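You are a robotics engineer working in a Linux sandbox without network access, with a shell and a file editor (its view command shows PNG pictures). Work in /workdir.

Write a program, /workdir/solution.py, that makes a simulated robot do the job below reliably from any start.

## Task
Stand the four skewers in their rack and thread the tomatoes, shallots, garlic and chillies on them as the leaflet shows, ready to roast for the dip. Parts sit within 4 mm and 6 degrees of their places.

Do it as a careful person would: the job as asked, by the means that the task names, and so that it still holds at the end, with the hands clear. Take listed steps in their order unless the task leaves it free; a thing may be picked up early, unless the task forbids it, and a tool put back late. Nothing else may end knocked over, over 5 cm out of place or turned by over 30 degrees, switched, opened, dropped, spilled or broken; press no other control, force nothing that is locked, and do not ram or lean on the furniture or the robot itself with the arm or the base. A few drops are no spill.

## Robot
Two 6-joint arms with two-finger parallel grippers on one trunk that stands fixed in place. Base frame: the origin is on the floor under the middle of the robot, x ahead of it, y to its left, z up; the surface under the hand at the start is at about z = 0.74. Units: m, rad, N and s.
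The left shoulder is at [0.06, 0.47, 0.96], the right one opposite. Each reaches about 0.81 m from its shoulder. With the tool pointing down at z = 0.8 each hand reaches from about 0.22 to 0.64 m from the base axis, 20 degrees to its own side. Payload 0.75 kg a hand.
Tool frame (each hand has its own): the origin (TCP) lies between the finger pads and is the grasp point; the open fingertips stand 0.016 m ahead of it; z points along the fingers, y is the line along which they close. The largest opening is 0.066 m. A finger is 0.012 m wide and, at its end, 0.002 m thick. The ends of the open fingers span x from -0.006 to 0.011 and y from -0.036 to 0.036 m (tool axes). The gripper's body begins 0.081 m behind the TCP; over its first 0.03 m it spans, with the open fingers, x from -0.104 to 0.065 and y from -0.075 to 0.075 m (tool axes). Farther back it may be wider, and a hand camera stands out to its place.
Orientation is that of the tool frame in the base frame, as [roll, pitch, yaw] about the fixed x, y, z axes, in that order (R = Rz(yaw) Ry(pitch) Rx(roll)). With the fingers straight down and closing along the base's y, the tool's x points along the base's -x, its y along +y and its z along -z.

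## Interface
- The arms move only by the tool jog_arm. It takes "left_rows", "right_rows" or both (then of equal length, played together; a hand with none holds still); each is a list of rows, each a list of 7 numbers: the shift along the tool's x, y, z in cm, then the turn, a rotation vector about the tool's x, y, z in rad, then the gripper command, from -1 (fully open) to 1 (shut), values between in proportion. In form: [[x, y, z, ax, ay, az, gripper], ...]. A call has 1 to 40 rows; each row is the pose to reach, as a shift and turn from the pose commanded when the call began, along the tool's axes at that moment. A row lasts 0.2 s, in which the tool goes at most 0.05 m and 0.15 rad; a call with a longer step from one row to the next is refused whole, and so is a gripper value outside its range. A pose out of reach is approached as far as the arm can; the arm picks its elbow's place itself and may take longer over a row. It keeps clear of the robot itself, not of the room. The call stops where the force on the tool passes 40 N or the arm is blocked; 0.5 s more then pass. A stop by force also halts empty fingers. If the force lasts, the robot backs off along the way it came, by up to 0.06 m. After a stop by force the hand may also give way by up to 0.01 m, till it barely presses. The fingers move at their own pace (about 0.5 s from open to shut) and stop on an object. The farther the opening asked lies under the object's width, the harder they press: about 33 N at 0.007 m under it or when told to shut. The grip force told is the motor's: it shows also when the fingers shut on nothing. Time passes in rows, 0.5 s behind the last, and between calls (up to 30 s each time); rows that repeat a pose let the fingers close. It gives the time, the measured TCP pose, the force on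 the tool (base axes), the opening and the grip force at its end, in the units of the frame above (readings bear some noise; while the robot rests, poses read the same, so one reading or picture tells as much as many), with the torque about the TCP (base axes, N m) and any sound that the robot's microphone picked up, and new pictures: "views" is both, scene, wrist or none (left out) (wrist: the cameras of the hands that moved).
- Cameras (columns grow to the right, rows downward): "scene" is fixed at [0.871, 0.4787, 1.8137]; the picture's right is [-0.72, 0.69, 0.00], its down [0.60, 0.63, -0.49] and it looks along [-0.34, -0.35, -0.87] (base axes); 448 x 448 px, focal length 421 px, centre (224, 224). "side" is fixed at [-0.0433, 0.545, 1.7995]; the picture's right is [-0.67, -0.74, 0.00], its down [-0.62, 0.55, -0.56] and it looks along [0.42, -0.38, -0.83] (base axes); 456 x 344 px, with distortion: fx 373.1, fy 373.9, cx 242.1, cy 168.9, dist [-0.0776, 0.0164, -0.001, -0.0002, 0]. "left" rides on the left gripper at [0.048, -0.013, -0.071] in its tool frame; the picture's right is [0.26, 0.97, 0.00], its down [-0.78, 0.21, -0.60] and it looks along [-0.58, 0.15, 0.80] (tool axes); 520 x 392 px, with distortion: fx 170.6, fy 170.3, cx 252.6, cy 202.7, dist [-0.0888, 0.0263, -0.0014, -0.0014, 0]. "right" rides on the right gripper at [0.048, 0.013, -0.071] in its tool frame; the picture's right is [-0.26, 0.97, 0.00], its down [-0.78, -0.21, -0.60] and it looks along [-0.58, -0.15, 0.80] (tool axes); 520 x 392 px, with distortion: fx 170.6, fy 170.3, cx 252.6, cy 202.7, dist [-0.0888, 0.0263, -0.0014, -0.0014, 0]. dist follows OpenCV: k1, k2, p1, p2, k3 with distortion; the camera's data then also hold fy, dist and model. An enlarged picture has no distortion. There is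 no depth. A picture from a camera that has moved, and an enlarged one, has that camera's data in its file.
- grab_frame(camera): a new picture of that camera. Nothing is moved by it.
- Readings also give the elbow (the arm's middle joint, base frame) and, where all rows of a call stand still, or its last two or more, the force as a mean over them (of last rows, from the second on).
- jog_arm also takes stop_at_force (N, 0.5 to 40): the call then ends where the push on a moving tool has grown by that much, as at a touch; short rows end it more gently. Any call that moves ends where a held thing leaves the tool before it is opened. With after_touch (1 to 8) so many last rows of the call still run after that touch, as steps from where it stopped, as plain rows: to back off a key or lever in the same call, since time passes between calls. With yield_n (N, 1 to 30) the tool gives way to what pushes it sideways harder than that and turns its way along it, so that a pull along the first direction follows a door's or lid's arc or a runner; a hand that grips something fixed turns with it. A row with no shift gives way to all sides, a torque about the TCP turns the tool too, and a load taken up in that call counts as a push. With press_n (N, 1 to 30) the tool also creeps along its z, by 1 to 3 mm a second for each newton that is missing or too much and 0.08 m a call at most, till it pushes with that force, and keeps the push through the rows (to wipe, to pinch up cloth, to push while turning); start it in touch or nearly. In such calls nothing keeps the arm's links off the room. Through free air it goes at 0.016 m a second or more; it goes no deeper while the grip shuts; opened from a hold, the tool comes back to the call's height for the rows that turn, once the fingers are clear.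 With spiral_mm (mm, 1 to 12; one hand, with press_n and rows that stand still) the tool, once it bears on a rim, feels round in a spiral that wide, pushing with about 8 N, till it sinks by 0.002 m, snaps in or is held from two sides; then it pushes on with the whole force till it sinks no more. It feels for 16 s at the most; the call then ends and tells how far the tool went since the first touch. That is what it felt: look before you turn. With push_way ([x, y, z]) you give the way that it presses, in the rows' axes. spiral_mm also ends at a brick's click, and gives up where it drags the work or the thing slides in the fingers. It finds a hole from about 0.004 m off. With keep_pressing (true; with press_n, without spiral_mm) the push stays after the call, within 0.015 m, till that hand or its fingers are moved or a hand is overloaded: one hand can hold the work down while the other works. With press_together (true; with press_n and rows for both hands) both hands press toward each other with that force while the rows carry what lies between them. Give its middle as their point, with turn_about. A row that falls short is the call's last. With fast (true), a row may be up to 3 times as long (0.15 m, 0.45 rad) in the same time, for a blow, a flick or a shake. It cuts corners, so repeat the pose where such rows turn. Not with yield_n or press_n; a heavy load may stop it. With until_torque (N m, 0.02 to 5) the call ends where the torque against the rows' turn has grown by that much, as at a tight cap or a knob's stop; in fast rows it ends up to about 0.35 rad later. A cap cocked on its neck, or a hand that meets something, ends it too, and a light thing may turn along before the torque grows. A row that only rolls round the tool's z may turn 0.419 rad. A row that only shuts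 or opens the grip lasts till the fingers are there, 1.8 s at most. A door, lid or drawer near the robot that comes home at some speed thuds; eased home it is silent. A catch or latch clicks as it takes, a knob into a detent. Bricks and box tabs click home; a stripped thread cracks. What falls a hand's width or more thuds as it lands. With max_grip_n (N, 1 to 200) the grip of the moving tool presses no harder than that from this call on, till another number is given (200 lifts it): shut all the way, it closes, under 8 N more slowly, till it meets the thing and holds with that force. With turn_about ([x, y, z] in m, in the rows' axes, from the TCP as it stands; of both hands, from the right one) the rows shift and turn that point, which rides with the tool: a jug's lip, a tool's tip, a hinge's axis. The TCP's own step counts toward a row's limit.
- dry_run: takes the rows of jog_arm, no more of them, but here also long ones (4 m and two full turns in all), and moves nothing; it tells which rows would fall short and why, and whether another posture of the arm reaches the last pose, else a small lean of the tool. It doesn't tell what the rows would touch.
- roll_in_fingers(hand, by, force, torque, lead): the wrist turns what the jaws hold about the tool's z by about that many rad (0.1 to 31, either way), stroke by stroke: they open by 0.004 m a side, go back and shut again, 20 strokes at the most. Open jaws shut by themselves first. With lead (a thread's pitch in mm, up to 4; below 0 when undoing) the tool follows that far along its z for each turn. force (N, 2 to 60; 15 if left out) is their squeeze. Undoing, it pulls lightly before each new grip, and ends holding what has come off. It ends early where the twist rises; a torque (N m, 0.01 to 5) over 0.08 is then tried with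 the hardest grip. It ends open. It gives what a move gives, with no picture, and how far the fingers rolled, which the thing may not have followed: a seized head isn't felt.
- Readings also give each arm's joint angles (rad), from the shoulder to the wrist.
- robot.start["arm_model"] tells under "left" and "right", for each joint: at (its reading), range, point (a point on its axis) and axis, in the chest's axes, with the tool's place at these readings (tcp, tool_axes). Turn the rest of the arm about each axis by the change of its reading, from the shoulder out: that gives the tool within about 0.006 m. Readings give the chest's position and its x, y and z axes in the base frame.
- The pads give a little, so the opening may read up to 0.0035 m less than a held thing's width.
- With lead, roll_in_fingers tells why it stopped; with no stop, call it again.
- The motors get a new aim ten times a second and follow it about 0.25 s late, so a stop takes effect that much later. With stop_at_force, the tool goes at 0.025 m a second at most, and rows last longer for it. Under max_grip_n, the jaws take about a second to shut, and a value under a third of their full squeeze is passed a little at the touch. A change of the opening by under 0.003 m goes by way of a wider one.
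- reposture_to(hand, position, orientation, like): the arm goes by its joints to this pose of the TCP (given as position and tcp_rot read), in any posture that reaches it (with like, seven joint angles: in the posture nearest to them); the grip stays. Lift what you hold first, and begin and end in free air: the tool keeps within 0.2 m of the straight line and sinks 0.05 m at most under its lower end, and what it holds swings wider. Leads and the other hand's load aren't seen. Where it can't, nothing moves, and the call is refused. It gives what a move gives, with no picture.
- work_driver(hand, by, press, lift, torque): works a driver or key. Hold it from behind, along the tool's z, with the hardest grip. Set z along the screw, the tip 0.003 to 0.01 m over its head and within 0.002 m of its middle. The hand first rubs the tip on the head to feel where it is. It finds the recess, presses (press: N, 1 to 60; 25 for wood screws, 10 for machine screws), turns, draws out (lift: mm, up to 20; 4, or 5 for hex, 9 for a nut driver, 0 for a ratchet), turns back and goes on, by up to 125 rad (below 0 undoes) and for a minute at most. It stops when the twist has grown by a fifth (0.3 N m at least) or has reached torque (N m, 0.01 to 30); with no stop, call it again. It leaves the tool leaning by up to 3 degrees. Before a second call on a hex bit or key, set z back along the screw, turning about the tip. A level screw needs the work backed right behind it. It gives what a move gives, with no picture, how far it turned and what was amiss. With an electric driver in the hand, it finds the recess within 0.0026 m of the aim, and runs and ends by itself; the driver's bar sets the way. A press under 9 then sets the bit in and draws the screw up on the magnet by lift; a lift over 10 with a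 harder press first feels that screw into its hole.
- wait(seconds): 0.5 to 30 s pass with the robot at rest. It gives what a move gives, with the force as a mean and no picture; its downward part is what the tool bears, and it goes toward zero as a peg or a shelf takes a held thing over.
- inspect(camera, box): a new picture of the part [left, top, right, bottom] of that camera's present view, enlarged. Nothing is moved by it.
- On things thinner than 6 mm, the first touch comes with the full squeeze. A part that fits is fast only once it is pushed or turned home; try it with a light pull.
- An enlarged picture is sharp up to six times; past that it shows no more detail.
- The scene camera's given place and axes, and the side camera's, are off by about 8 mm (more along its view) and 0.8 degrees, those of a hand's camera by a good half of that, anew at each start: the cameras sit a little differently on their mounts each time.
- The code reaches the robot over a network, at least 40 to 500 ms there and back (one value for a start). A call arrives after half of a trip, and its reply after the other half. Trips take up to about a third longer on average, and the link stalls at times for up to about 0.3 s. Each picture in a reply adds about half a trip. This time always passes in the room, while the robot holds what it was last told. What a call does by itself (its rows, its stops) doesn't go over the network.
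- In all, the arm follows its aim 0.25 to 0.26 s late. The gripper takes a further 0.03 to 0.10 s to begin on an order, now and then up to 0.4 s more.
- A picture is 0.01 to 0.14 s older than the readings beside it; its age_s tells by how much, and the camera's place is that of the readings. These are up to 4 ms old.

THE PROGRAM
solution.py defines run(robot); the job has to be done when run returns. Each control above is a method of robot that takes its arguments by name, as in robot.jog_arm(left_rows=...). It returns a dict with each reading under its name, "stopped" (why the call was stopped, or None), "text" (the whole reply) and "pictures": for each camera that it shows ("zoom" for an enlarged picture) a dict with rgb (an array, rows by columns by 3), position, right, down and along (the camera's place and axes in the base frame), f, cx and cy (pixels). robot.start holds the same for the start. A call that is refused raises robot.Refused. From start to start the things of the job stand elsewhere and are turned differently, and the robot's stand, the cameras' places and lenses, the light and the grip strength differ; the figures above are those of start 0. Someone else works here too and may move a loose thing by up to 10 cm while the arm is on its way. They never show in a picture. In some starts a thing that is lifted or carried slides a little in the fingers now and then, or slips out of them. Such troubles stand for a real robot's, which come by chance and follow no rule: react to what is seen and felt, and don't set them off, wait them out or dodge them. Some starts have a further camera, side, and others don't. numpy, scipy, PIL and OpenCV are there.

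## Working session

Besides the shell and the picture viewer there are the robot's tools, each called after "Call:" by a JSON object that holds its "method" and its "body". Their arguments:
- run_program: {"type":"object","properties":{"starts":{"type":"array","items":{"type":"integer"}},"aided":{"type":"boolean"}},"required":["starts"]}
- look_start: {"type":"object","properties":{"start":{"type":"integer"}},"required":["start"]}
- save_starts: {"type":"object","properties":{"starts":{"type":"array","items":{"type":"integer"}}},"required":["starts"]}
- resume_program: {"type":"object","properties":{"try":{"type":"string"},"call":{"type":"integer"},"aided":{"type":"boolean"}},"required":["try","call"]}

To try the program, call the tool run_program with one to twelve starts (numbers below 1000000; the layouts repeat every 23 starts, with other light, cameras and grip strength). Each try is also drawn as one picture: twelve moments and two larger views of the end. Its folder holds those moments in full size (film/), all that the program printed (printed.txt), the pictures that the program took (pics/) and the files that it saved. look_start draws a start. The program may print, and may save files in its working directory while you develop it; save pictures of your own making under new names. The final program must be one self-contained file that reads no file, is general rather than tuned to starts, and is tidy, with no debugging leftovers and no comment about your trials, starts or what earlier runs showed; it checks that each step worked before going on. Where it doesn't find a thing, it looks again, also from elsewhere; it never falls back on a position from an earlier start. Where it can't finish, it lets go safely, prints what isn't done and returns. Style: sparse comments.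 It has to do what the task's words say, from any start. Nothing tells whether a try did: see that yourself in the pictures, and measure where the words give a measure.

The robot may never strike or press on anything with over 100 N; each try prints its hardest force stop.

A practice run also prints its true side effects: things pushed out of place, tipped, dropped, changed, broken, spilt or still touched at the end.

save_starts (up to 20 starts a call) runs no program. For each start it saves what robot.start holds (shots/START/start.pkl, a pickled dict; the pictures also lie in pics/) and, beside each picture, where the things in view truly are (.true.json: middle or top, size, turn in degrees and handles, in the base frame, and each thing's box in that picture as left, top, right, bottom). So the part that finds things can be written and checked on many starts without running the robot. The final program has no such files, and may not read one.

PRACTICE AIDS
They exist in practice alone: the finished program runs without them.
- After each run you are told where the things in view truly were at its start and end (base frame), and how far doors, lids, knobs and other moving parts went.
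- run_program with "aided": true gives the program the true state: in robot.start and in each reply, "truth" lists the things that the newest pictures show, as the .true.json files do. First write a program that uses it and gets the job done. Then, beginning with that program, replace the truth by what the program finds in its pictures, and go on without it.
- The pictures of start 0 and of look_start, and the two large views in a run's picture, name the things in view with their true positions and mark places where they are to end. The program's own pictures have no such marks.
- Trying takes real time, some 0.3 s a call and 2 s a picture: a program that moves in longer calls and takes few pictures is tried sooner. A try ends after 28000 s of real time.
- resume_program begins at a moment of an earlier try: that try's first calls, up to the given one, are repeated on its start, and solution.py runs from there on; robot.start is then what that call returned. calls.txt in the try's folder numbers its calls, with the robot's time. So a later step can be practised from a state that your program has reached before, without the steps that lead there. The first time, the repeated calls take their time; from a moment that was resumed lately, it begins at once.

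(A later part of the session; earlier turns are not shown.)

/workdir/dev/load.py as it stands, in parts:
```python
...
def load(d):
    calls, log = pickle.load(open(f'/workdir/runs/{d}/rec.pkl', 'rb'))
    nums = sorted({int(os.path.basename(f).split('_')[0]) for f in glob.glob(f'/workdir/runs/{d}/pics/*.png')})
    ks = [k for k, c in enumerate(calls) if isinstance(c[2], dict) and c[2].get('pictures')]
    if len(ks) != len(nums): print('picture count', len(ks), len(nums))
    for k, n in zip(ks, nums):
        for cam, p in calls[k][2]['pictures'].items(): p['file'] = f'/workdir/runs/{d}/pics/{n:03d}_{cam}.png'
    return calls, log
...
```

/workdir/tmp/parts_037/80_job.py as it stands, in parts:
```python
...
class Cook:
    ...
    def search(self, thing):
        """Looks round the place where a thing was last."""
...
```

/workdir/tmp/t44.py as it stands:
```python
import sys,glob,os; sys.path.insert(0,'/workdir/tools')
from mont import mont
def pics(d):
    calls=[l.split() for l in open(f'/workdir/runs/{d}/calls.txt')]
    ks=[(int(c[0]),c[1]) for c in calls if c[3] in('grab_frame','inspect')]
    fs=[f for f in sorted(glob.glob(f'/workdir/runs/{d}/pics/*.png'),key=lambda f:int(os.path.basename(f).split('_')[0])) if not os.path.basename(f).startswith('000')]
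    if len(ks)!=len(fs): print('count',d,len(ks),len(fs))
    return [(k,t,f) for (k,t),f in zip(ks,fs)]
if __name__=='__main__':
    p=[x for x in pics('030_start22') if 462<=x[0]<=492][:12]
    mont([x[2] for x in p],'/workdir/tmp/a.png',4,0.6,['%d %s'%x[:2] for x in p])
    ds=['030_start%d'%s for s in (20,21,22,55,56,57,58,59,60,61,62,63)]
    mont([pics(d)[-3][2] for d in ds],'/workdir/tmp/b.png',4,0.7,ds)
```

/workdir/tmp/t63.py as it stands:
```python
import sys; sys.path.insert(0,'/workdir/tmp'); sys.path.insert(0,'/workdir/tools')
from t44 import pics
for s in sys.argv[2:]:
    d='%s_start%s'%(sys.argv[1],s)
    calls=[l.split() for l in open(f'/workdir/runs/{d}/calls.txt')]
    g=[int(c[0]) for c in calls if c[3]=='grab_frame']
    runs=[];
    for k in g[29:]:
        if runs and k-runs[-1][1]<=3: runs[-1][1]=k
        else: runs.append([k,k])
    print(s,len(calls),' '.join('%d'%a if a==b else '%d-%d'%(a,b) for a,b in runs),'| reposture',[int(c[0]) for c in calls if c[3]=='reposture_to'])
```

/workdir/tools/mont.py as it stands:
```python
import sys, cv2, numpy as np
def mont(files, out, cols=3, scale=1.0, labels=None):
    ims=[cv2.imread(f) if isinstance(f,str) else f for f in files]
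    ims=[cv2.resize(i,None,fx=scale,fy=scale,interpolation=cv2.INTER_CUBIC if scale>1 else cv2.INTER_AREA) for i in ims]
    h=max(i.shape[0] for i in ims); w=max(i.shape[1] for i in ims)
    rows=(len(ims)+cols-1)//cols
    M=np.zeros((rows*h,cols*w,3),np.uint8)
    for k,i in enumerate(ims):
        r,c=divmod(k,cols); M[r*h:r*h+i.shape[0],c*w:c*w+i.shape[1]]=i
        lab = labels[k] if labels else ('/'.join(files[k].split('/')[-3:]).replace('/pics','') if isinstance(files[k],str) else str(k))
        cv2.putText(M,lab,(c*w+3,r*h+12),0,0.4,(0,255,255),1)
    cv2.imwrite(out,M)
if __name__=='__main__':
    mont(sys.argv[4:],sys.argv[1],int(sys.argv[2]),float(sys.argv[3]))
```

Call:
{"method": "run_program", "body": {"starts": [125,99,100,101,104,105,107,111,115,116,117,148]}}

```text
start 125: the program ran to its end; ended at 1424 s after 878 calls; force stops 0; side effects: none; picture: runs/037_start125/film.png
truly, at the start (base frame, m): skewer rack middle [0.612, 0.042, 0.756], turned -177.0 degrees; skewer middle [0.631, -0.219, 0.826], turned -95.0 degrees; skewer middle [0.626, -0.278, 0.826], turned -95.0 degrees; skewer middle [0.62, -0.338, 0.826], turned -95.0 degrees; skewer middle [0.615, -0.398, 0.826], turned -95.0 degrees; small tomato middle [0.514, 0.297, 0.761], turned -59.0 degrees; small tomato middle [0.408, 0.421, 0.761], turned -67.0 degrees; small tomato middle [0.676, 0.154, 0.756], turned -139.0 degrees; small tomato middle [0.57, 0.161, 0.756], turned -66.0 degrees; shallot middle [0.416, 0.022, 0.753], turned 123.0 degrees; shallot middle [0.433, 0.142, 0.753], turned -4.0 degrees; shallot middle [0.507, 0.167, 0.753], turned -169.0 degrees; shallot middle [0.527, 0.433, 0.758], turned 79.0 degrees; garlic clove middle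 [0.61, 0.319, 0.753], turned 52.0 degrees; garlic clove middle [0.735, 0.282, 0.748], turned -118.0 degrees; garlic clove middle [0.587, 0.498, 0.748], turned -108.0 degrees
truly, at the end (base frame, m): skewer rack middle [0.479, 0.009, 0.756], turned -138.0 degrees; skewer middle [0.401, -0.061, 0.829], turned -89.0 degrees; skewer middle [0.453, -0.014, 0.829], turned -93.0 degrees; skewer middle [0.505, 0.032, 0.829], turned -154.0 degrees; skewer middle [0.557, 0.079, 0.829], turned -100.0 degrees; small tomato middle [0.558, 0.079, 0.815], turned -128.0 degrees; small tomato middle [0.505, 0.032, 0.815], turned -148.0 degrees; small tomato middle [0.453, -0.013, 0.815], turned -148.0 degrees; small tomato middle [0.401, -0.061, 0.815], turned 4.0 degrees; shallot middle [0.4, -0.061, 0.845], turned 111.0 degrees; shallot middle [0.558, 0.079, 0.845], turned -68.0 degrees; shallot middle [0.506, 0.033, 0.845], turned 116.0 degrees; shallot middle [0.454, -0.014, 0.845], turned 111.0 degrees; garlic clove middle [0.558, 0.078, 0.867], turned -70.0 degrees; garlic clove middle [0.506, 0.032, 0.867], turned -69.0 degrees; garlic clove middle [0.402, -0.061, 0.867], turned -69.0 degrees
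All four skewers are threaded.

start 99: the program ran to its end; ended at 1682 s after 976 calls; force stops 0; side effects: none; picture: runs/037_start99/film.png
truly, at the start (base frame, m): skewer rack middle [0.475, 0.12, 0.756], turned -173.0 degrees; skewer middle [0.582, -0.11, 0.826], turned -90.0 degrees; skewer middle [0.582, -0.17, 0.826], turned -90.0 degrees; skewer middle [0.582, -0.23, 0.826], turned -90.0 degrees; skewer middle [0.582, -0.29, 0.826], turned -90.0 degrees; small tomato middle [0.486, 0.599, 0.756], turned -3.0 degrees; small tomato middle [0.36, 0.496, 0.761], turned 26.0 degrees; small tomato middle [0.316, 0.425, 0.756], turned 165.0 degrees; small tomato middle [0.696, 0.3, 0.757], turned -129.0 degrees; shallot middle [0.633, 0.354, 0.758], turned 4.0 degrees; shallot middle [0.647, 0.422, 0.758], turned 88.0 degrees; shallot middle [0.544, 0.253, 0.753], turned -132.0 degrees; shallot middle [0.61, 0.256, 0.753], turned -92.0 degrees; garlic clove middle [0.442, 0.272, 0.748], turned 2.0 degrees; garlic clove middle [0.756, 0.616, 0.748], turned 75.0 degrees; garlic clove middle [0.575, 0.386, 0.753], turned -62.0 degrees
truly, at the end (base frame, m): skewer rack middle [0.462, 0.059, 0.756], turned -156.0 degrees; skewer middle [0.494, 0.073, 0.829], turned -87.0 degrees; skewer middle [0.43, 0.044, 0.829], turned 5.0 degrees; skewer middle [0.557, 0.102, 0.829], turned -33.0 degrees; skewer middle [0.366, 0.015, 0.829], turned -91.0 degrees; small tomato middle [0.43, 0.044, 0.815], turned 128.0 degrees; small tomato middle [0.366, 0.014, 0.815], turned -3.0 degrees; small tomato middle [0.493, 0.073, 0.815], turned -21.0 degrees; small tomato middle [0.557, 0.101, 0.815], turned 152.0 degrees; shallot middle [0.429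, 0.044, 0.845], turned 95.0 degrees; shallot middle [0.366, 0.015, 0.845], turned 94.0 degrees; shallot middle [0.494, 0.074, 0.845], turned 96.0 degrees; shallot middle [0.558, 0.101, 0.845], turned -86.0 degrees; garlic clove middle [0.366, 0.015, 0.867], turned -87.0 degrees; garlic clove middle [0.43, 0.043, 0.867], turned -87.0 degrees; garlic clove middle [0.494, 0.074, 0.867], turned -87.0 degrees
All four skewers are threaded.

start 100: the program ran to its end; ended at 1456 s after 884 calls; force stops 0; side effects: none; picture: runs/037_start100/film.png
truly, at the start (base frame, m): skewer rack middle [0.477, 0.15, 0.756], turned -90.0 degrees; skewer middle [0.527, -0.08, 0.826], turned -90.0 degrees; skewer middle [0.527, -0.14, 0.826], turned -90.0 degrees; skewer middle [0.527, -0.2, 0.826], turned -90.0 degrees; skewer middle [0.527, -0.26, 0.826], turned -90.0 degrees; small tomato middle [0.368, 0.642, 0.756], turned -39.0 degrees; small tomato middle [0.597, 0.309, 0.756], turned 149.0 degrees; small tomato middle [0.357, 0.485, 0.761], turned 161.0 degrees; small tomato middle [0.597, 0.462, 0.761], turned -18.0 degrees; shallot middle [0.578, 0.691, 0.753], turned -174.0 degrees; shallot middle [0.419, 0.47, 0.758], turned -102.0 degrees; shallot middle [0.509, 0.662, 0.753], turned -159.0 degrees; shallot middle [0.31, 0.212, 0.753], turned 104.0 degrees; garlic clove middle [0.388, 0.31, 0.748], turned 171.0 degrees; garlic clove middle [0.292, 0.038, 0.748], turned 42.0 degrees; garlic clove middle [0.592, 0.083, 0.748], turned 76.0 degrees
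truly, at the end (base frame, m): skewer rack middle [0.39, 0.125, 0.756], turned -55.0 degrees; skewer middle [0.329, 0.211, 0.829], turned -69.0 degrees; skewer middle [0.451, 0.039, 0.829], turned -60.0 degrees; skewer middle [0.41, 0.097, 0.829], turned -171.0 degrees; skewer middle [0.37, 0.154, 0.829], turned -43.0 degrees; small tomato middle [0.37, 0.154, 0.815], turned -109.0 degrees; small tomato middle [0.329, 0.211, 0.815], turned -30.0 degrees; small tomato middle [0.41, 0.097, 0.815], turned 151.0 degrees; small tomato middle [0.451, 0.039, 0.815], turned -117.0 degrees; shallot middle [0.45, 0.04, 0.845], turned -164.0 degrees; shallot middle [0.33, 0.211, 0.845], turned -165.0 degrees; shallot middle [0.37, 0.153, 0.845], turned -162.0 degrees; shallot middle [0.411, 0.097, 0.845], turned 15.0 degrees; garlic clove middle [0.329, 0.21, 0.867], turned 14.0 degrees; garlic clove middle [0.41, 0.097, 0.867], turned 16.0 degrees; garlic clove middle [0.37, 0.154, 0.867], turned 14.0 degrees
All four skewers are threaded.

start 101: the program ran to its end; ended at 1575 s after 885 calls; force stops 0; side effects: none; picture: runs/037_start101/film.png
truly, at the start (base frame, m): skewer rack middle [0.488, 0.022, 0.756], turned -88.0 degrees; skewer middle [0.527, -0.18, 0.826], turned -90.0 degrees; skewer middle [0.527, -0.24, 0.826], turned -90.0 degrees; skewer middle [0.527, -0.3, 0.826], turned -90.0 degrees; skewer middle [0.527, -0.36, 0.826], turned -90.0 degrees; small tomato middle [0.566, 0.575, 0.756], turned 88.0 degrees; small tomato middle [0.384, 0.169, 0.756], turned 95.0 degrees; small tomato middle [0.403, 0.367, 0.761], turned 41.0 degrees; small tomato middle [0.493, 0.334, 0.761], turned -171.0 degrees; shallot middle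 [0.435, 0.543, 0.753], turned -92.0 degrees; shallot middle [0.704, 0.418, 0.753], turned -33.0 degrees; shallot middle [0.684, 0.319, 0.753], turned 88.0 degrees; shallot middle [0.607, 0.142, 0.753], turned -54.0 degrees; garlic clove middle [0.566, 0.286, 0.753], turned -141.0 degrees; garlic clove middle [0.342, 0.096, 0.748], turned 147.0 degrees; garlic clove middle [0.331, 0.529, 0.748], turned -15.0 degrees
truly, at the end (base frame, m): skewer rack middle [0.432, 0.055, 0.756], turned -96.0 degrees; skewer middle [0.42, -0.049, 0.829], turned -83.0 degrees; skewer middle [0.435, 0.09, 0.829], turned -91.0 degrees; skewer middle [0.443, 0.16, 0.829], turned -41.0 degrees; skewer middle [0.428, 0.021, 0.829], turned 110.0 degrees; small tomato middle [0.436, 0.09, 0.815], turned 37.0 degrees; small tomato middle [0.443, 0.16, 0.815], turned 26.0 degrees; small tomato middle [0.428, 0.021, 0.815], turned -10.0 degrees; small tomato middle [0.421, -0.048, 0.815], turned -169.0 degrees; shallot middle [0.436, 0.091, 0.845], turned -28.0 degrees; shallot middle [0.421, -0.049, 0.845], turned -26.0 degrees; shallot middle [0.442, 0.16, 0.845], turned -27.0 degrees; shallot middle [0.428, 0.022, 0.845], turned -26.0 degrees; garlic clove middle [0.436, 0.091, 0.867], turned -28.0 degrees; garlic clove middle [0.443, 0.161, 0.867], turned -27.0 degrees; garlic clove middle [0.429, 0.021, 0.867], turned -28.0 degrees
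All four skewers are threaded.

start 104: the program ran to its end; ended at 1282 s after 838 calls; force stops 0; side effects: none; picture: runs/037_start104/film.png
truly, at the start (base frame, m): skewer rack middle [0.533, 0.051, 0.756], turned -91.0 degrees; skewer middle [0.575, -0.212, 0.826], turned -84.0 degrees; skewer middle [0.581, -0.271, 0.826], turned -84.0 degrees; skewer middle [0.587, -0.331, 0.826], turned -84.0 degrees; skewer middle [0.593, -0.391, 0.826], turned -84.0 degrees; small tomato middle [0.423, 0.442, 0.761], turned -115.0 degrees; small tomato middle [0.66, 0.143, 0.756], turned 82.0 degrees; small tomato middle [0.445, 0.265, 0.761], turned 21.0 degrees; small tomato middle [0.449, 0.357, 0.761], turned -145.0 degrees; shallot middle [0.316, 0.514, 0.753], turned -63.0 degrees; shallot middle [0.376, 0.054, 0.753], turned -162.0 degrees; shallot middle [0.698, 0.532, 0.753], turned 73.0 degrees; shallot middle [0.517, 0.281, 0.758], turned -20.0 degrees; garlic clove middle [0.409, 0.178, 0.748], turned -39.0 degrees; garlic clove middle [0.685, 0.199, 0.748], turned 15.0 degrees; garlic clove middle [0.349, 0.147, 0.748], turned 136.0 degrees
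truly, at the end (base frame, m): skewer rack middle [0.438, -0.001, 0.756], turned -111.0 degrees; skewer middle [0.45, 0.032, 0.829], turned -12.0 degrees; skewer middle [0.425, -0.033, 0.829], turned -78.0 degrees; skewer middle [0.4, -0.099, 0.829], turned -77.0 degrees; skewer middle [0.475, 0.097, 0.829], turned -102.0 degrees; small tomato middle [0.401, -0.098, 0.815], turned -155.0 degrees; small tomato middle [0.425, -0.033, 0.815], turned 61.0 degrees; small tomato middle [0.476, 0.096, 0.815], turned -142.0 degrees; small tomato middle [0.45, 0.031, 0.815], turned -45.0 degrees; shallot middle [0.451, 0.031, 0.845], turned 141.0 degrees; shallot middle [0.401, -0.099, 0.845], turned -41.0 degrees; shallot middle [0.425, -0.033, 0.845], turned -42.0 degrees; shallot middle [0.475, 0.096, 0.845], turned -40.0 degrees; garlic clove middle [0.451, 0.031, 0.867], turned -43.0 degrees; garlic clove middle [0.476, 0.096, 0.867], turned -42.0 degrees; garlic clove middle [0.4, -0.099, 0.867], turned -41.0 degrees
All four skewers are threaded.

start 105: the program ran to its end; ended at 1548 s after 952 calls; force stops 0; side effects: none; picture: runs/037_start105/film.png
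truly, at the start (base frame, m): skewer rack middle [0.527, 0.0, 0.756], turned -90.0 degrees; skewer middle [0.561, -0.243, 0.826], turned -92.0 degrees; skewer middle [0.559, -0.303, 0.826], turned -92.0 degrees; skewer middle [0.557, -0.363, 0.826], turned -92.0 degrees; skewer middle [0.556, -0.423, 0.826], turned -92.0 degrees; small tomato middle [0.428, 0.157, 0.756], turned 170.0 degrees; small tomato middle [0.614, 0.519, 0.756], turned 77.0 degrees; small tomato middle [0.404, -0.021, 0.756], turned 70.0 degrees; small tomato middle [0.74, 0.304, 0.756], turned -44.0 degrees; shallot middle [0.65, 0.043, 0.753], turned 141.0 degrees; shallot middle [0.32, 0.42, 0.753], turned -57.0 degrees; shallot middle [0.468, 0.523, 0.753], turned 147.0 degrees; shallot middle [0.455, 0.419, 0.758], turned -104.0 degrees; garlic clove middle [0.39, 0.045, 0.748], turned 30.0 degrees; garlic clove middle [0.621, 0.204, 0.753], turned -173.0 degrees; garlic clove middle [0.626, -0.047, 0.748], turned -108.0 degrees
truly, at the end (base frame, m): skewer rack middle [0.465, -0.003, 0.756], turned -110.0 degrees; skewer middle [0.43, -0.102, 0.829], turned -86.0 degrees; skewer middle [0.453, -0.036, 0.829], turned -99.0 degrees; skewer middle [0.477, 0.03, 0.829], turned -113.0 degrees; skewer middle [0.501, 0.095, 0.829], turned -124.0 degrees; small tomato middle [0.453, -0.037, 0.815], turned -128.0 degrees; small tomato middle [0.501, 0.094, 0.815], turned -143.0 degrees; small tomato middle [0.429, -0.102, 0.815], turned -160.0 degrees; small tomato middle [0.477, 0.03, 0.815], turned -54.0 degrees; shallot middle [0.502, 0.095, 0.845], turned 140.0 degrees; shallot middle [0.43, -0.102, 0.845], turned 140.0 degrees; shallot middle [0.452, -0.036, 0.845], turned 146.0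 degrees; shallot middle [0.477, 0.029, 0.845], turned -38.0 degrees; garlic clove middle [0.477, 0.03, 0.867], turned -42.0 degrees; garlic clove middle [0.453, -0.037, 0.867], turned -41.0 degrees; garlic clove middle [0.43, -0.102, 0.867], turned -38.0 degrees
All four skewers are threaded.

start 107: the program ran to its end; ended at 1357 s after 818 calls; force stops 0; side effects: none; picture: runs/037_start107/film.png
truly, at the start (base frame, m): skewer rack middle [0.477, -0.011, 0.756], turned -104.0 degrees; skewer middle [0.545, -0.236, 0.826], turned -92.0 degrees; skewer middle [0.544, -0.296, 0.826], turned -92.0 degrees; skewer middle [0.542, -0.356, 0.826], turned -92.0 degrees; skewer middle [0.54, -0.416, 0.826], turned -92.0 degrees; small tomato middle [0.348, 0.075, 0.756], turned 2.0 degrees; small tomato middle [0.6, 0.359, 0.761], turned -3.0 degrees; small tomato middle [0.581, 0.418, 0.761], turned -109.0 degrees; small tomato middle [0.33, 0.5, 0.756], turned -126.0 degrees; shallot middle [0.38, 0.218, 0.758], turned -64.0 degrees; shallot middle [0.563, 0.291, 0.758], turned -58.0 degrees; shallot middle [0.675, 0.185, 0.753], turned -150.0 degrees; shallot middle [0.505, 0.308, 0.758], turned 28.0 degrees; garlic clove middle [0.54, 0.522, 0.748], turned 86.0 degrees; garlic clove middle [0.287, 0.027, 0.748], turned 114.0 degrees; garlic clove middle [0.303, 0.227, 0.753], turned 74.0 degrees
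truly, at the end (base frame, m): skewer rack middle [0.382, -0.003, 0.756], turned -127.0 degrees; skewer middle [0.445, 0.081, 0.829], turned -19.0 degrees; skewer middle [0.403, 0.025, 0.829], turned -41.0 degrees; skewer middle [0.362, -0.031, 0.829], turned 8.0 degrees; skewer middle [0.32, -0.088, 0.829], turned -93.0 degrees; small tomato middle [0.361, -0.032, 0.815], turned -68.0 degrees; small tomato middle [0.403, 0.026, 0.815], turned 97.0 degrees; small tomato middle [0.32, -0.088, 0.815], turned -59.0 degrees; small tomato middle [0.445, 0.08, 0.815], turned 165.0 degrees; shallot middle [0.362, -0.032, 0.845], turned -56.0 degrees; shallot middle [0.321, -0.088, 0.845], turned -57.0 degrees; shallot middle [0.445, 0.08, 0.845], turned 124.0 degrees; shallot middle [0.403, 0.025, 0.845], turned 123.0 degrees; garlic clove middle [0.363, -0.032, 0.867], turned -58.0 degrees; garlic clove middle [0.319, -0.088, 0.867], turned -57.0 degrees; garlic clove middle [0.445, 0.08, 0.867], turned -58.0 degrees
All four skewers are threaded.

start 111: the program ran to its end; ended at 1700 s after 884 calls; force stops 0; side effects: none; picture: runs/037_start111/film.png
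truly, at the start (base frame, m): skewer rack middle [0.468, -0.017, 0.756], turned -96.0 degrees; skewer middle [0.533, -0.257, 0.826], turned -88.0 degrees; skewer middle [0.535, -0.317, 0.826], turned -88.0 degrees; skewer middle [0.537, -0.377, 0.826], turned -88.0 degrees; skewer middle [0.539, -0.437, 0.826], turned -88.0 degrees; small tomato middle [0.511, 0.47, 0.756], turned 148.0 degrees; small tomato middle [0.329, 0.381, 0.761], turned 94.0 degrees; small tomato middle [0.486, 0.301, 0.761], turned -132.0 degrees; small tomato middle [0.595, 0.211, 0.762], turned -132.0 degrees; shallot middle [0.465, 0.537, 0.753], turned 65.0 degrees; shallot middle [0.324, 0.143, 0.753], turned -155.0 degrees; shallot middle [0.4, 0.544, 0.753], turned -38.0 degrees; shallot middle [0.615, 0.093, 0.753], turned 38.0 degrees; garlic clove middle [0.573, 0.305, 0.753], turned -140.0 degrees; garlic clove middle [0.318, 0.045, 0.748], turned -80.0 degrees; garlic clove middle [0.726, 0.225, 0.748], turned -84.0 degrees
truly, at the end (base frame, m): skewer rack middle [0.434, 0.003, 0.756], turned -112.0 degrees; skewer middle [0.473, 0.1, 0.829], turned -27.0 degrees; skewer middle [0.447, 0.036, 0.829], turned -41.0 degrees; skewer middle [0.421, -0.029, 0.829], turned 30.0 degrees; skewer middle [0.395, -0.094, 0.829], turned -94.0 degrees; small tomato middle [0.473, 0.101, 0.815], turned 8.0 degrees; small tomato middle [0.446, 0.036, 0.815], turned -166.0 degrees; small tomato middle [0.395, -0.093, 0.815], turned -152.0 degrees; small tomato middle [0.422, -0.029, 0.815], turned -132.0 degrees; shallot middle [0.447, 0.036, 0.845], turned 137.0 degrees; shallot middle [0.394, -0.094, 0.845], turned -42.0 degrees; shallot middle [0.421, -0.03, 0.845], turned -41.0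 degrees; shallot middle [0.473, 0.1, 0.845], turned -43.0 degrees; garlic clove middle [0.472, 0.1, 0.867], turned -43.0 degrees; garlic clove middle [0.421, -0.03, 0.867], turned -42.0 degrees; garlic clove middle [0.447, 0.035, 0.867], turned -43.0 degrees
All four skewers are threaded.

start 115: the program ran to its end; ended at 1359 s after 778 calls; force stops 0; side effects: none; picture: runs/037_start115/film.png
truly, at the start (base frame, m): skewer rack middle [0.518, 0.068, 0.756], turned 1.0 degrees; skewer middle [0.528, -0.174, 0.826], turned -93.0 degrees; skewer middle [0.526, -0.234, 0.826], turned -93.0 degrees; skewer middle [0.523, -0.294, 0.826], turned -93.0 degrees; skewer middle [0.52, -0.354, 0.826], turned -93.0 degrees; small tomato middle [0.356, 0.547, 0.756], turned 93.0 degrees; small tomato middle [0.615, 0.573, 0.756], turned -161.0 degrees; small tomato middle [0.583, 0.329, 0.761], turned 130.0 degrees; small tomato middle [0.472, 0.278, 0.761], turned -63.0 degrees; shallot middle [0.32, 0.465, 0.758], turned -168.0 degrees; shallot middle [0.337, 0.128, 0.753], turned 10.0 degrees; shallot middle [0.461, 0.433, 0.758], turned 179.0 degrees; shallot middle [0.308, 0.185, 0.753], turned -10.0 degrees; garlic clove middle [0.317, -0.044, 0.748], turned -136.0 degrees; garlic clove middle [0.669, 0.266, 0.748], turned -86.0 degrees; garlic clove middle [0.676, 0.403, 0.748], turned -43.0 degrees
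truly, at the end (base frame, m): skewer rack middle [0.41, 0.044, 0.756], turned 4.0 degrees; skewer middle [0.515, 0.051, 0.829], turned -13.0 degrees; skewer middle [0.445, 0.046, 0.829], turned -57.0 degrees; skewer middle [0.375, 0.042, 0.829], turned -83.0 degrees; skewer middle [0.306, 0.037, 0.829], turned -93.0 degrees; small tomato middle [0.445, 0.046, 0.815], turned 132.0 degrees; small tomato middle [0.375, 0.041, 0.815], turned -111.0 degrees; small tomato middle [0.305, 0.037, 0.815], turned -170.0 degrees; small tomato middle [0.515, 0.052, 0.815], turned 117.0 degrees; shallot middle [0.305, 0.037, 0.845], turned 75.0 degrees; shallot middle [0.514, 0.052, 0.845], turned 73.0 degrees; shallot middle [0.445, 0.046, 0.845], turned -104.0 degrees; shallot middle [0.375, 0.042, 0.845], turned 75.0 degrees; garlic clove middle [0.306, 0.037, 0.867], turned -106.0 degrees; garlic clove middle [0.515, 0.05, 0.867], turned -106.0 degrees; garlic clove middle [0.445, 0.046, 0.867], turned -107.0 degrees
All four skewers are threaded.

start 116: the program ran to its end; ended at 1385 s after 796 calls; force stops 0; side effects: none; picture: runs/037_start116/film.png
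truly, at the start (base frame, m): skewer rack middle [0.502, 0.091, 0.756], turned -97.0 degrees; skewer middle [0.516, -0.118, 0.826], turned -90.0 degrees; skewer middle [0.517, -0.178, 0.826], turned -90.0 degrees; skewer middle [0.517, -0.238, 0.826], turned -90.0 degrees; skewer middle [0.518, -0.298, 0.826], turned -90.0 degrees; small tomato middle [0.515, 0.444, 0.761], turned -94.0 degrees; small tomato middle [0.53, 0.643, 0.756], turned 142.0 degrees; small tomato middle [0.655, 0.134, 0.756], turned 173.0 degrees; small tomato middle [0.696, 0.424, 0.756], turned 124.0 degrees; shallot middle [0.553, 0.275, 0.753], turned 22.0 degrees; shallot middle [0.332, 0.619, 0.753], turned -176.0 degrees; shallot middle [0.552, 0.58, 0.753], turned -33.0 degrees; shallot middle [0.346, 0.441, 0.758], turned -75.0 degrees; garlic clove middle [0.271, 0.44, 0.748], turned 36.0 degrees; garlic clove middle [0.396, 0.495, 0.753], turned 120.0 degrees; garlic clove middle [0.294, 0.12, 0.748], turned -23.0 degrees
truly, at the end (base frame, m): skewer rack middle [0.386, 0.109, 0.756], turned -64.0 degrees; skewer middle [0.432, 0.015, 0.829], turned -79.0 degrees; skewer middle [0.401, 0.078, 0.829], turned -128.0 degrees; skewer middle [0.371, 0.141, 0.829], turned -177.0 degrees; skewer middle [0.34, 0.204, 0.829], turned -90.0 degrees; small tomato middle [0.402, 0.077, 0.815], turned -116.0 degrees; small tomato middle [0.372, 0.141, 0.815], turned 102.0 degrees; small tomato middle [0.431, 0.014, 0.815], turned -97.0 degrees; small tomato middle [0.341, 0.204, 0.815], turned 4.0 degrees; shallot middle [0.34, 0.203, 0.845], turned 8.0 degrees; shallot middle [0.371, 0.141, 0.845], turned -175.0 degrees; shallot middle [0.401, 0.077, 0.845], turned -175.0 degrees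; shallot middle [0.432, 0.014, 0.845], turned -173.0 degrees; garlic clove middle [0.4, 0.077, 0.867], turned 5.0 degrees; garlic clove middle [0.372, 0.141, 0.867], turned 5.0 degrees; garlic clove middle [0.341, 0.204, 0.867], turned 4.0 degrees
All four skewers are threaded.

start 117: the program ran to its end; ended at 1458 s after 794 calls; force stops 0; side effects: none; picture: runs/037_start117/film.png
truly, at the start (base frame, m): skewer rack middle [0.416, 0.027, 0.756], turned 166.0 degrees; skewer middle [0.533, -0.217, 0.826], turned -83.0 degrees; skewer middle [0.54, -0.276, 0.826], turned -83.0 degrees; skewer middle [0.548, -0.336, 0.826], turned -83.0 degrees; skewer middle [0.556, -0.395, 0.826], turned -83.0 degrees; small tomato middle [0.323, 0.49, 0.756], turned 49.0 degrees; small tomato middle [0.472, 0.532, 0.756], turned -79.0 degrees; small tomato middle [0.65, 0.159, 0.756], turned -69.0 degrees; small tomato middle [0.332, 0.375, 0.761], turned 148.0 degrees; shallot middle [0.395, 0.206, 0.758], turned -8.0 degrees; shallot middle [0.432, 0.256, 0.758], turned 81.0 degrees; shallot middle [0.661, 0.487, 0.753], turned 152.0 degrees; shallot middle [0.482, 0.302, 0.758], turned -144.0 degrees; garlic clove middle [0.266, 0.318, 0.748], turned -17.0 degrees; garlic clove middle [0.268, 0.4, 0.748], turned -72.0 degrees; garlic clove middle [0.489, 0.379, 0.753], turned 132.0 degrees
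truly, at the end (base frame, m): skewer rack middle [0.401, 0.096, 0.756], turned -179.0 degrees; skewer middle [0.506, 0.098, 0.829], turned -24.0 degrees; skewer middle [0.436, 0.097, 0.829], turned -136.0 degrees; skewer middle [0.366, 0.095, 0.829], turned -116.0 degrees; skewer middle [0.296, 0.094, 0.829], turned -93.0 degrees; small tomato middle [0.366, 0.095, 0.815], turned 29.0 degrees; small tomato middle [0.437, 0.097, 0.815], turned 151.0 degrees; small tomato middle [0.507, 0.098, 0.815], turned -111.0 degrees; small tomato middle [0.296, 0.093, 0.815], turned -153.0 degrees; shallot middle [0.297, 0.095, 0.845], turned -110.0 degrees; shallot middle [0.506, 0.098, 0.845], turned 70.0 degrees; shallot middle [0.366, 0.094, 0.845], turned 71.0 degrees; shallot middle [0.435, 0.097, 0.845], turned -108.0 degrees; garlic clove middle [0.367, 0.095, 0.867], turned -110.0 degrees; garlic clove middle [0.296, 0.094, 0.867], turned -110.0 degrees; garlic clove middle [0.436, 0.096, 0.867], turned -110.0 degrees
All four skewers are threaded.

start 148: the program ran to its end; ended at 1746 s after 967 calls; force stops 0; side effects: none; picture: runs/037_start148/film.png
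truly, at the start (base frame, m): skewer rack middle [0.612, 0.042, 0.756], turned -177.0 degrees; skewer middle [0.631, -0.219, 0.826], turned -95.0 degrees; skewer middle [0.626, -0.278, 0.826], turned -95.0 degrees; skewer middle [0.62, -0.338, 0.826], turned -95.0 degrees; skewer middle [0.615, -0.398, 0.826], turned -95.0 degrees; small tomato middle [0.514, 0.297, 0.761], turned -59.0 degrees; small tomato middle [0.408, 0.421, 0.761], turned -67.0 degrees; small tomato middle [0.676, 0.154, 0.756], turned -139.0 degrees; small tomato middle [0.57, 0.161, 0.756], turned -66.0 degrees; shallot middle [0.416, 0.022, 0.753], turned 123.0 degrees; shallot middle [0.433, 0.142, 0.753], turned -4.0 degrees; shallot middle [0.507, 0.167, 0.753], turned -169.0 degrees; shallot middle [0.527, 0.433, 0.758], turned 79.0 degrees; garlic clove middle [0.61, 0.319, 0.753], turned 52.0 degrees; garlic clove middle [0.735, 0.282, 0.748], turned -118.0 degrees; garlic clove middle [0.587, 0.498, 0.748], turned -108.0 degrees
truly, at the end (base frame, m): skewer rack middle [0.482, -0.005, 0.756], turned -139.0 degrees; skewer middle [0.403, -0.073, 0.829], turned -98.0 degrees; skewer middle [0.562, 0.064, 0.829], turned -56.0 degrees; skewer middle [0.455, -0.028, 0.829], turned -88.0 degrees; skewer middle [0.509, 0.018, 0.829], turned -95.0 degrees; small tomato middle [0.561, 0.063, 0.815], turned -118.0 degrees; small tomato middle [0.455, -0.028, 0.815], turned -147.0 degrees; small tomato middle [0.509, 0.018, 0.815], turned -149.0 degrees; small tomato middle [0.403, -0.073, 0.815], turned 4.0 degrees; shallot middle [0.403, -0.073, 0.845], turned -70.0 degrees; shallot middle [0.561, 0.064, 0.845], turned 111.0 degrees; shallot middle [0.508, 0.018, 0.845], turned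 111.0 degrees; shallot middle [0.455, -0.027, 0.845], turned 112.0 degrees; garlic clove middle [0.563, 0.063, 0.867], turned -70.0 degrees; garlic clove middle [0.402, -0.073, 0.867], turned -69.0 degrees; garlic clove middle [0.509, 0.018, 0.867], turned -71.0 degrees
All four skewers are threaded.
```

```bash
cd /workdir; cat tmp/t61.py; python tmp/t61.py 037 125 99 100 101 104 105 107 111 115 116 117 148; python tmp/t63.py 037 125 99 100 101 104 105 107 111 115 116 117 148
```

```text
import sys; sys.path.insert(0,'/workdir/tmp'); sys.path.insert(0,'/workdir/tools')
from t44 import pics
from mont import mont
run=sys.argv[1]; fs=[];ls=[]
for s in sys.argv[2:]:
    d='%s_start%s'%(run,s); p=pics(d)
    for x in p[-8::2]: fs.append(x[2]); ls.append('%s %s'%(s,x[0]))
    calls=[l.split() for l in open(f'/workdir/runs/{d}/calls.txt')]
    g=[int(c[0]) for c in calls if c[3]=='grab_frame']
    print(s,len(calls),g[29:] if len(g)<50 else (len(g),g[29:45],g[-12:]))
mont(fs,'/workdir/tmp/b.png',8,0.4,ls)
125 878 [106, 116, 118, 121, 133, 135, 149, 179, 204, 228]
99 976 [74, 85, 87, 103, 128, 156, 181, 208]
100 884 [124, 134, 136, 148, 175, 201, 225]
101 885 [72, 82, 84, 98, 125, 153, 178]
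104 838 [91, 100, 102, 114, 137, 164, 188, 416]
105 952 [88, 97, 99, 111, 144, 171, 195, 249]
107 818 [88, 98, 100, 112, 140, 166, 190]
111 884 [72, 83, 85, 97, 125, 151, 177]
115 778 [73, 83, 85, 97, 123, 147, 176]
116 796 [89, 99, 101, 113, 138, 165, 194, 644]
117 794 [73, 87, 89, 101, 127, 155, 186]
148 967 [107, 117, 119, 122, 131, 133, 144, 168, 192, 216, 817]
125 878 106 116-121 133-135 149 179 204 228 | reposture [1, 2]
99 976 74 85-87 103 128 156 181 208 | reposture [1, 2]
100 884 124 134-136 148 175 201 225 | reposture [1, 2]
101 885 72 82-84 98 125 153 178 | reposture [1, 2]
104 838 91 100-102 114 137 164 188 416 | reposture [1, 2]
105 952 88 97-99 111 144 171 195 249 | reposture [1, 2]
107 818 88 98-100 112 140 166 190 | reposture [1, 2]
111 884 72 83-85 97 125 151 177 | reposture [1, 2]
115 778 73 83-85 97 123 147 176 | reposture [1, 2]
116 796 89 99-101 113 138 165 194 644 | reposture [1, 2]
117 794 73 87-89 101 127 155 186 | reposture [1, 2]
148 967 107 117-122 131-133 144 168 192 216 817 | reposture [1, 2]
```

View /workdir/tmp/b.png

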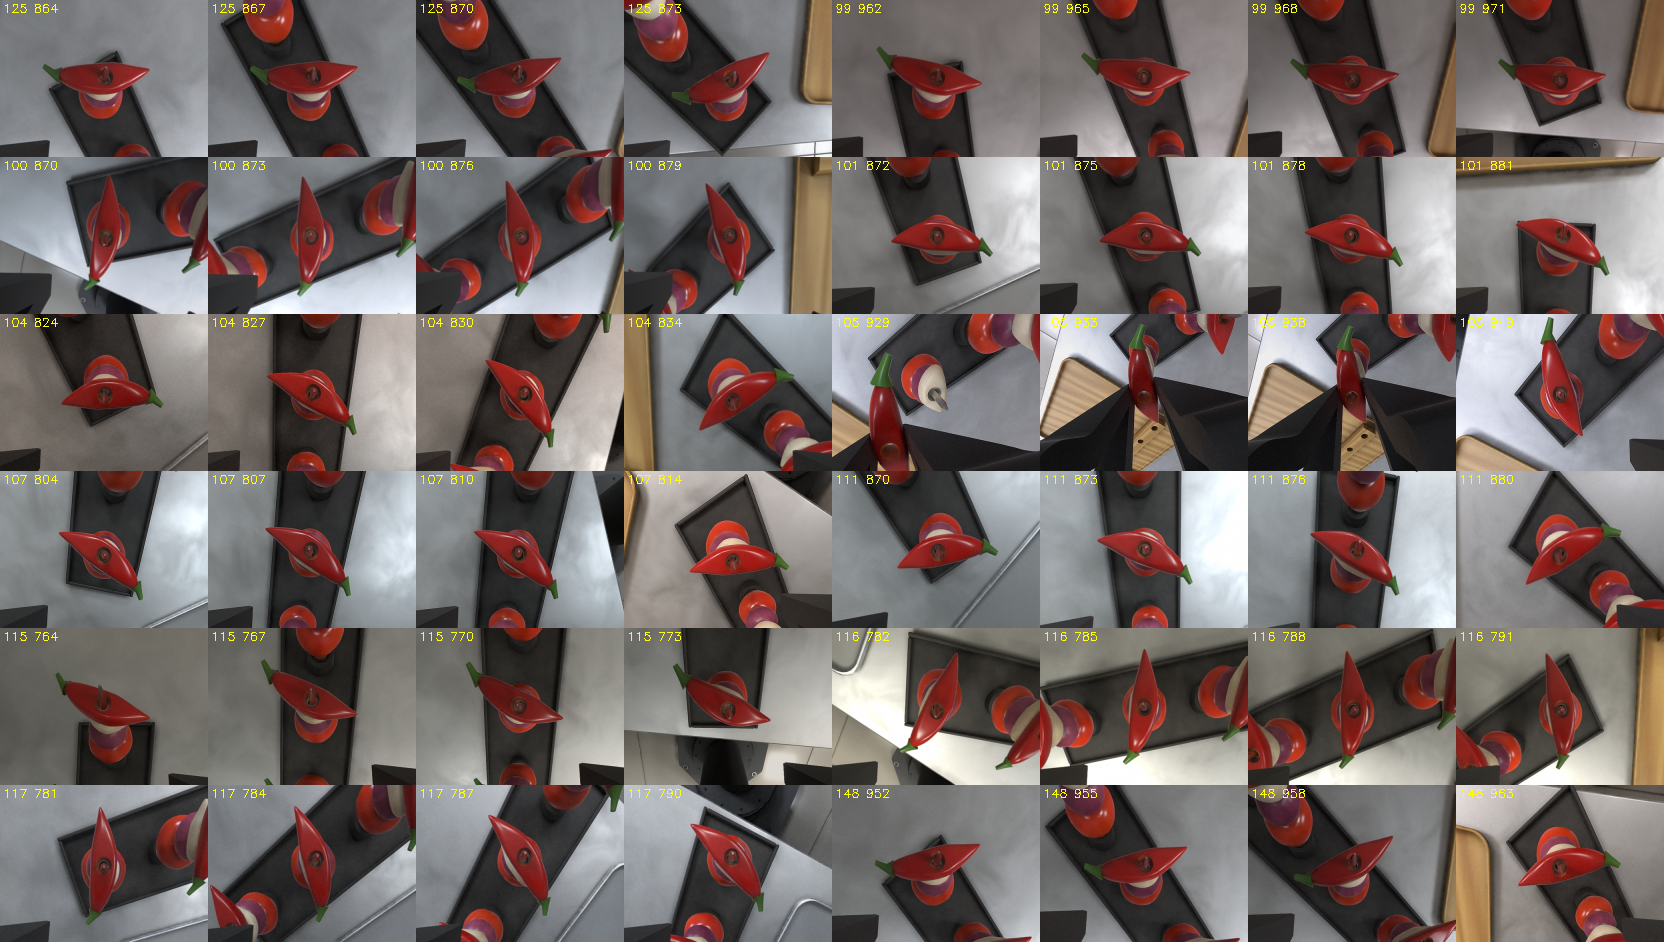

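```bash
cd /workdir && python - <<'E'
import sys,json; sys.path.insert(0,'/workdir/tmp'); sys.path.insert(0,'/workdir/tools')
from t44 import pics
from mont import mont
p=[x for x in pics('037_start105') if 770<=x[0]<=952]
print(len(p))
p=p[-64:]
mont([x[2] for x in p],'/workdir/tmp/a.png',8,0.36,['%d %s'%(x[0],' '.join('%.2f'%v for v in json.load(open(x[2][:-4]+'.json'))['position'])) for x in p])
E
```

```text
60
```

View /workdir/tmp/a.png

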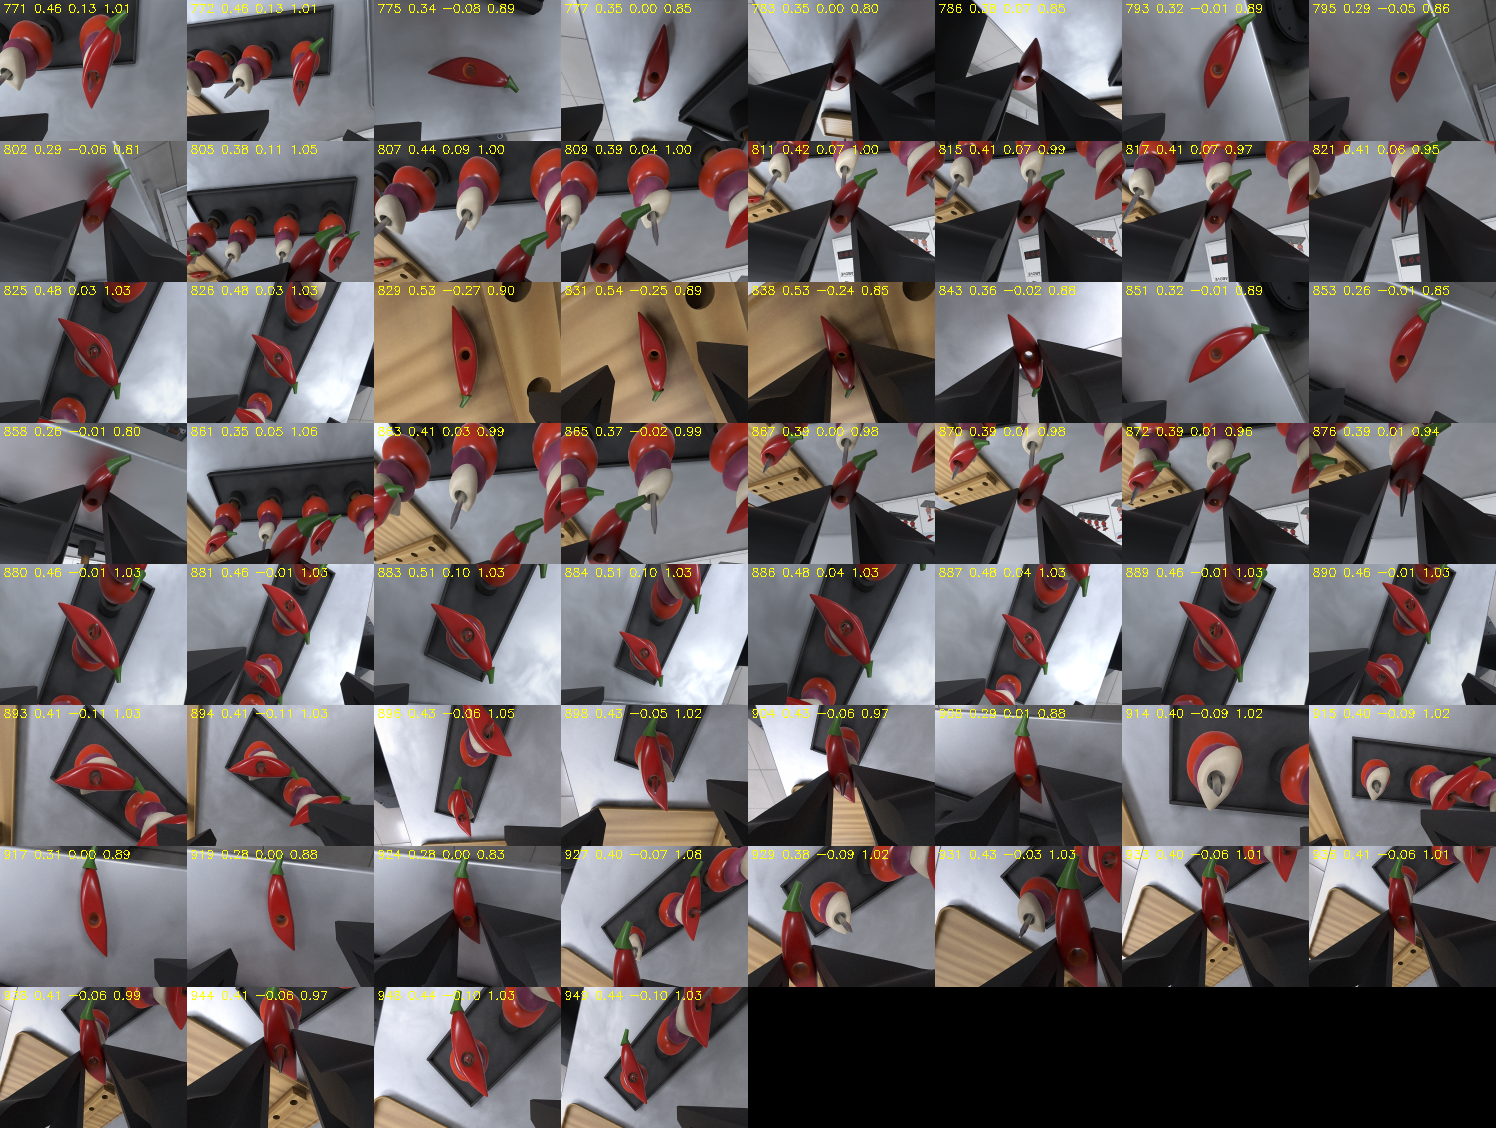

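```bash
cd /workdir && python - <<'E'
import sys,glob,re,numpy as np
for tag in ('on shallot','load shallot','grasp shallot','spot shallot'):
    e=[]
    for f in sorted(glob.glob('/workdir/runs/0[23]*/log.txt')):
        for l in open(f):
            m=re.search(r'~'+tag+r' .*vs true .* yaw (-?\d+) tilt',l)
            if m: e.append(int(m[1]))
    e=np.array(e); print(tag,len(e),e.mean().round(1),e.std().round(1),np.percentile(np.abs(e),[50,90,97,100]))
r=[]
for f in sorted(glob.glob('/workdir/runs/0[23]*/log.txt')):
    for l in open(f):
        m=re.search(r'review shallot \[.*\] (\S+) (\w+)',l)
        if m: r.append(float(m[1]))
r=np.array(r); print(len(r),r.mean(),r.std(),np.percentile(np.abs(r),[50,90,97,100]),[(t,(np.abs(r)>t).sum()) for t in (2,2.5,3,3.5,5,7)])
E
python - <<'E'
import sys,json; sys.path.insert(0,'/workdir/tmp'); sys.path.insert(0,'/workdir/tools')
from t44 import pics
from mont import mont
p=[x for x in pics('037_start105') if 395<=x[0]<=700]
import numpy as np
q=[x for x in p if (lambda c: c[2]>0.9 and 0.3<c[0]<0.56 and -0.16<c[1]<0.2)(json.load(open(x[2][:-4]+'.json'))['position'])]
print(len(p),len(q)); q=q[:72]
mont([x[2] for x in q],'/workdir/tmp/a.png',9,0.34,['%d %s'%(x[0],' '.join('%.2f'%v for v in json.load(open(x[2][:-4]+'.json'))['position'][:2])) for x in q])
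E
```

```text
on shallot 166 -1.2 2.5 [ 1.  3. 10. 15.]
load shallot 336 -0.7 2.8 [ 1.  5.  9. 11.]
grasp shallot 173 -1.0 3.6 [ 1.    3.8  10.84 24.  ]
spot shallot 397 1.3 13.6 [ 1.   14.4  46.12 84.  ]
216 1.1113118518518517 4.003755243038195 [ 1.1   5.65 12.31 22.6 ] [(2, np.int64(52)), (2.5, np.int64(42)), (3, np.int64(34)), (3.5, np.int64(29)), (5, np.int64(25)), (7, np.int64(16))]
102 63
```

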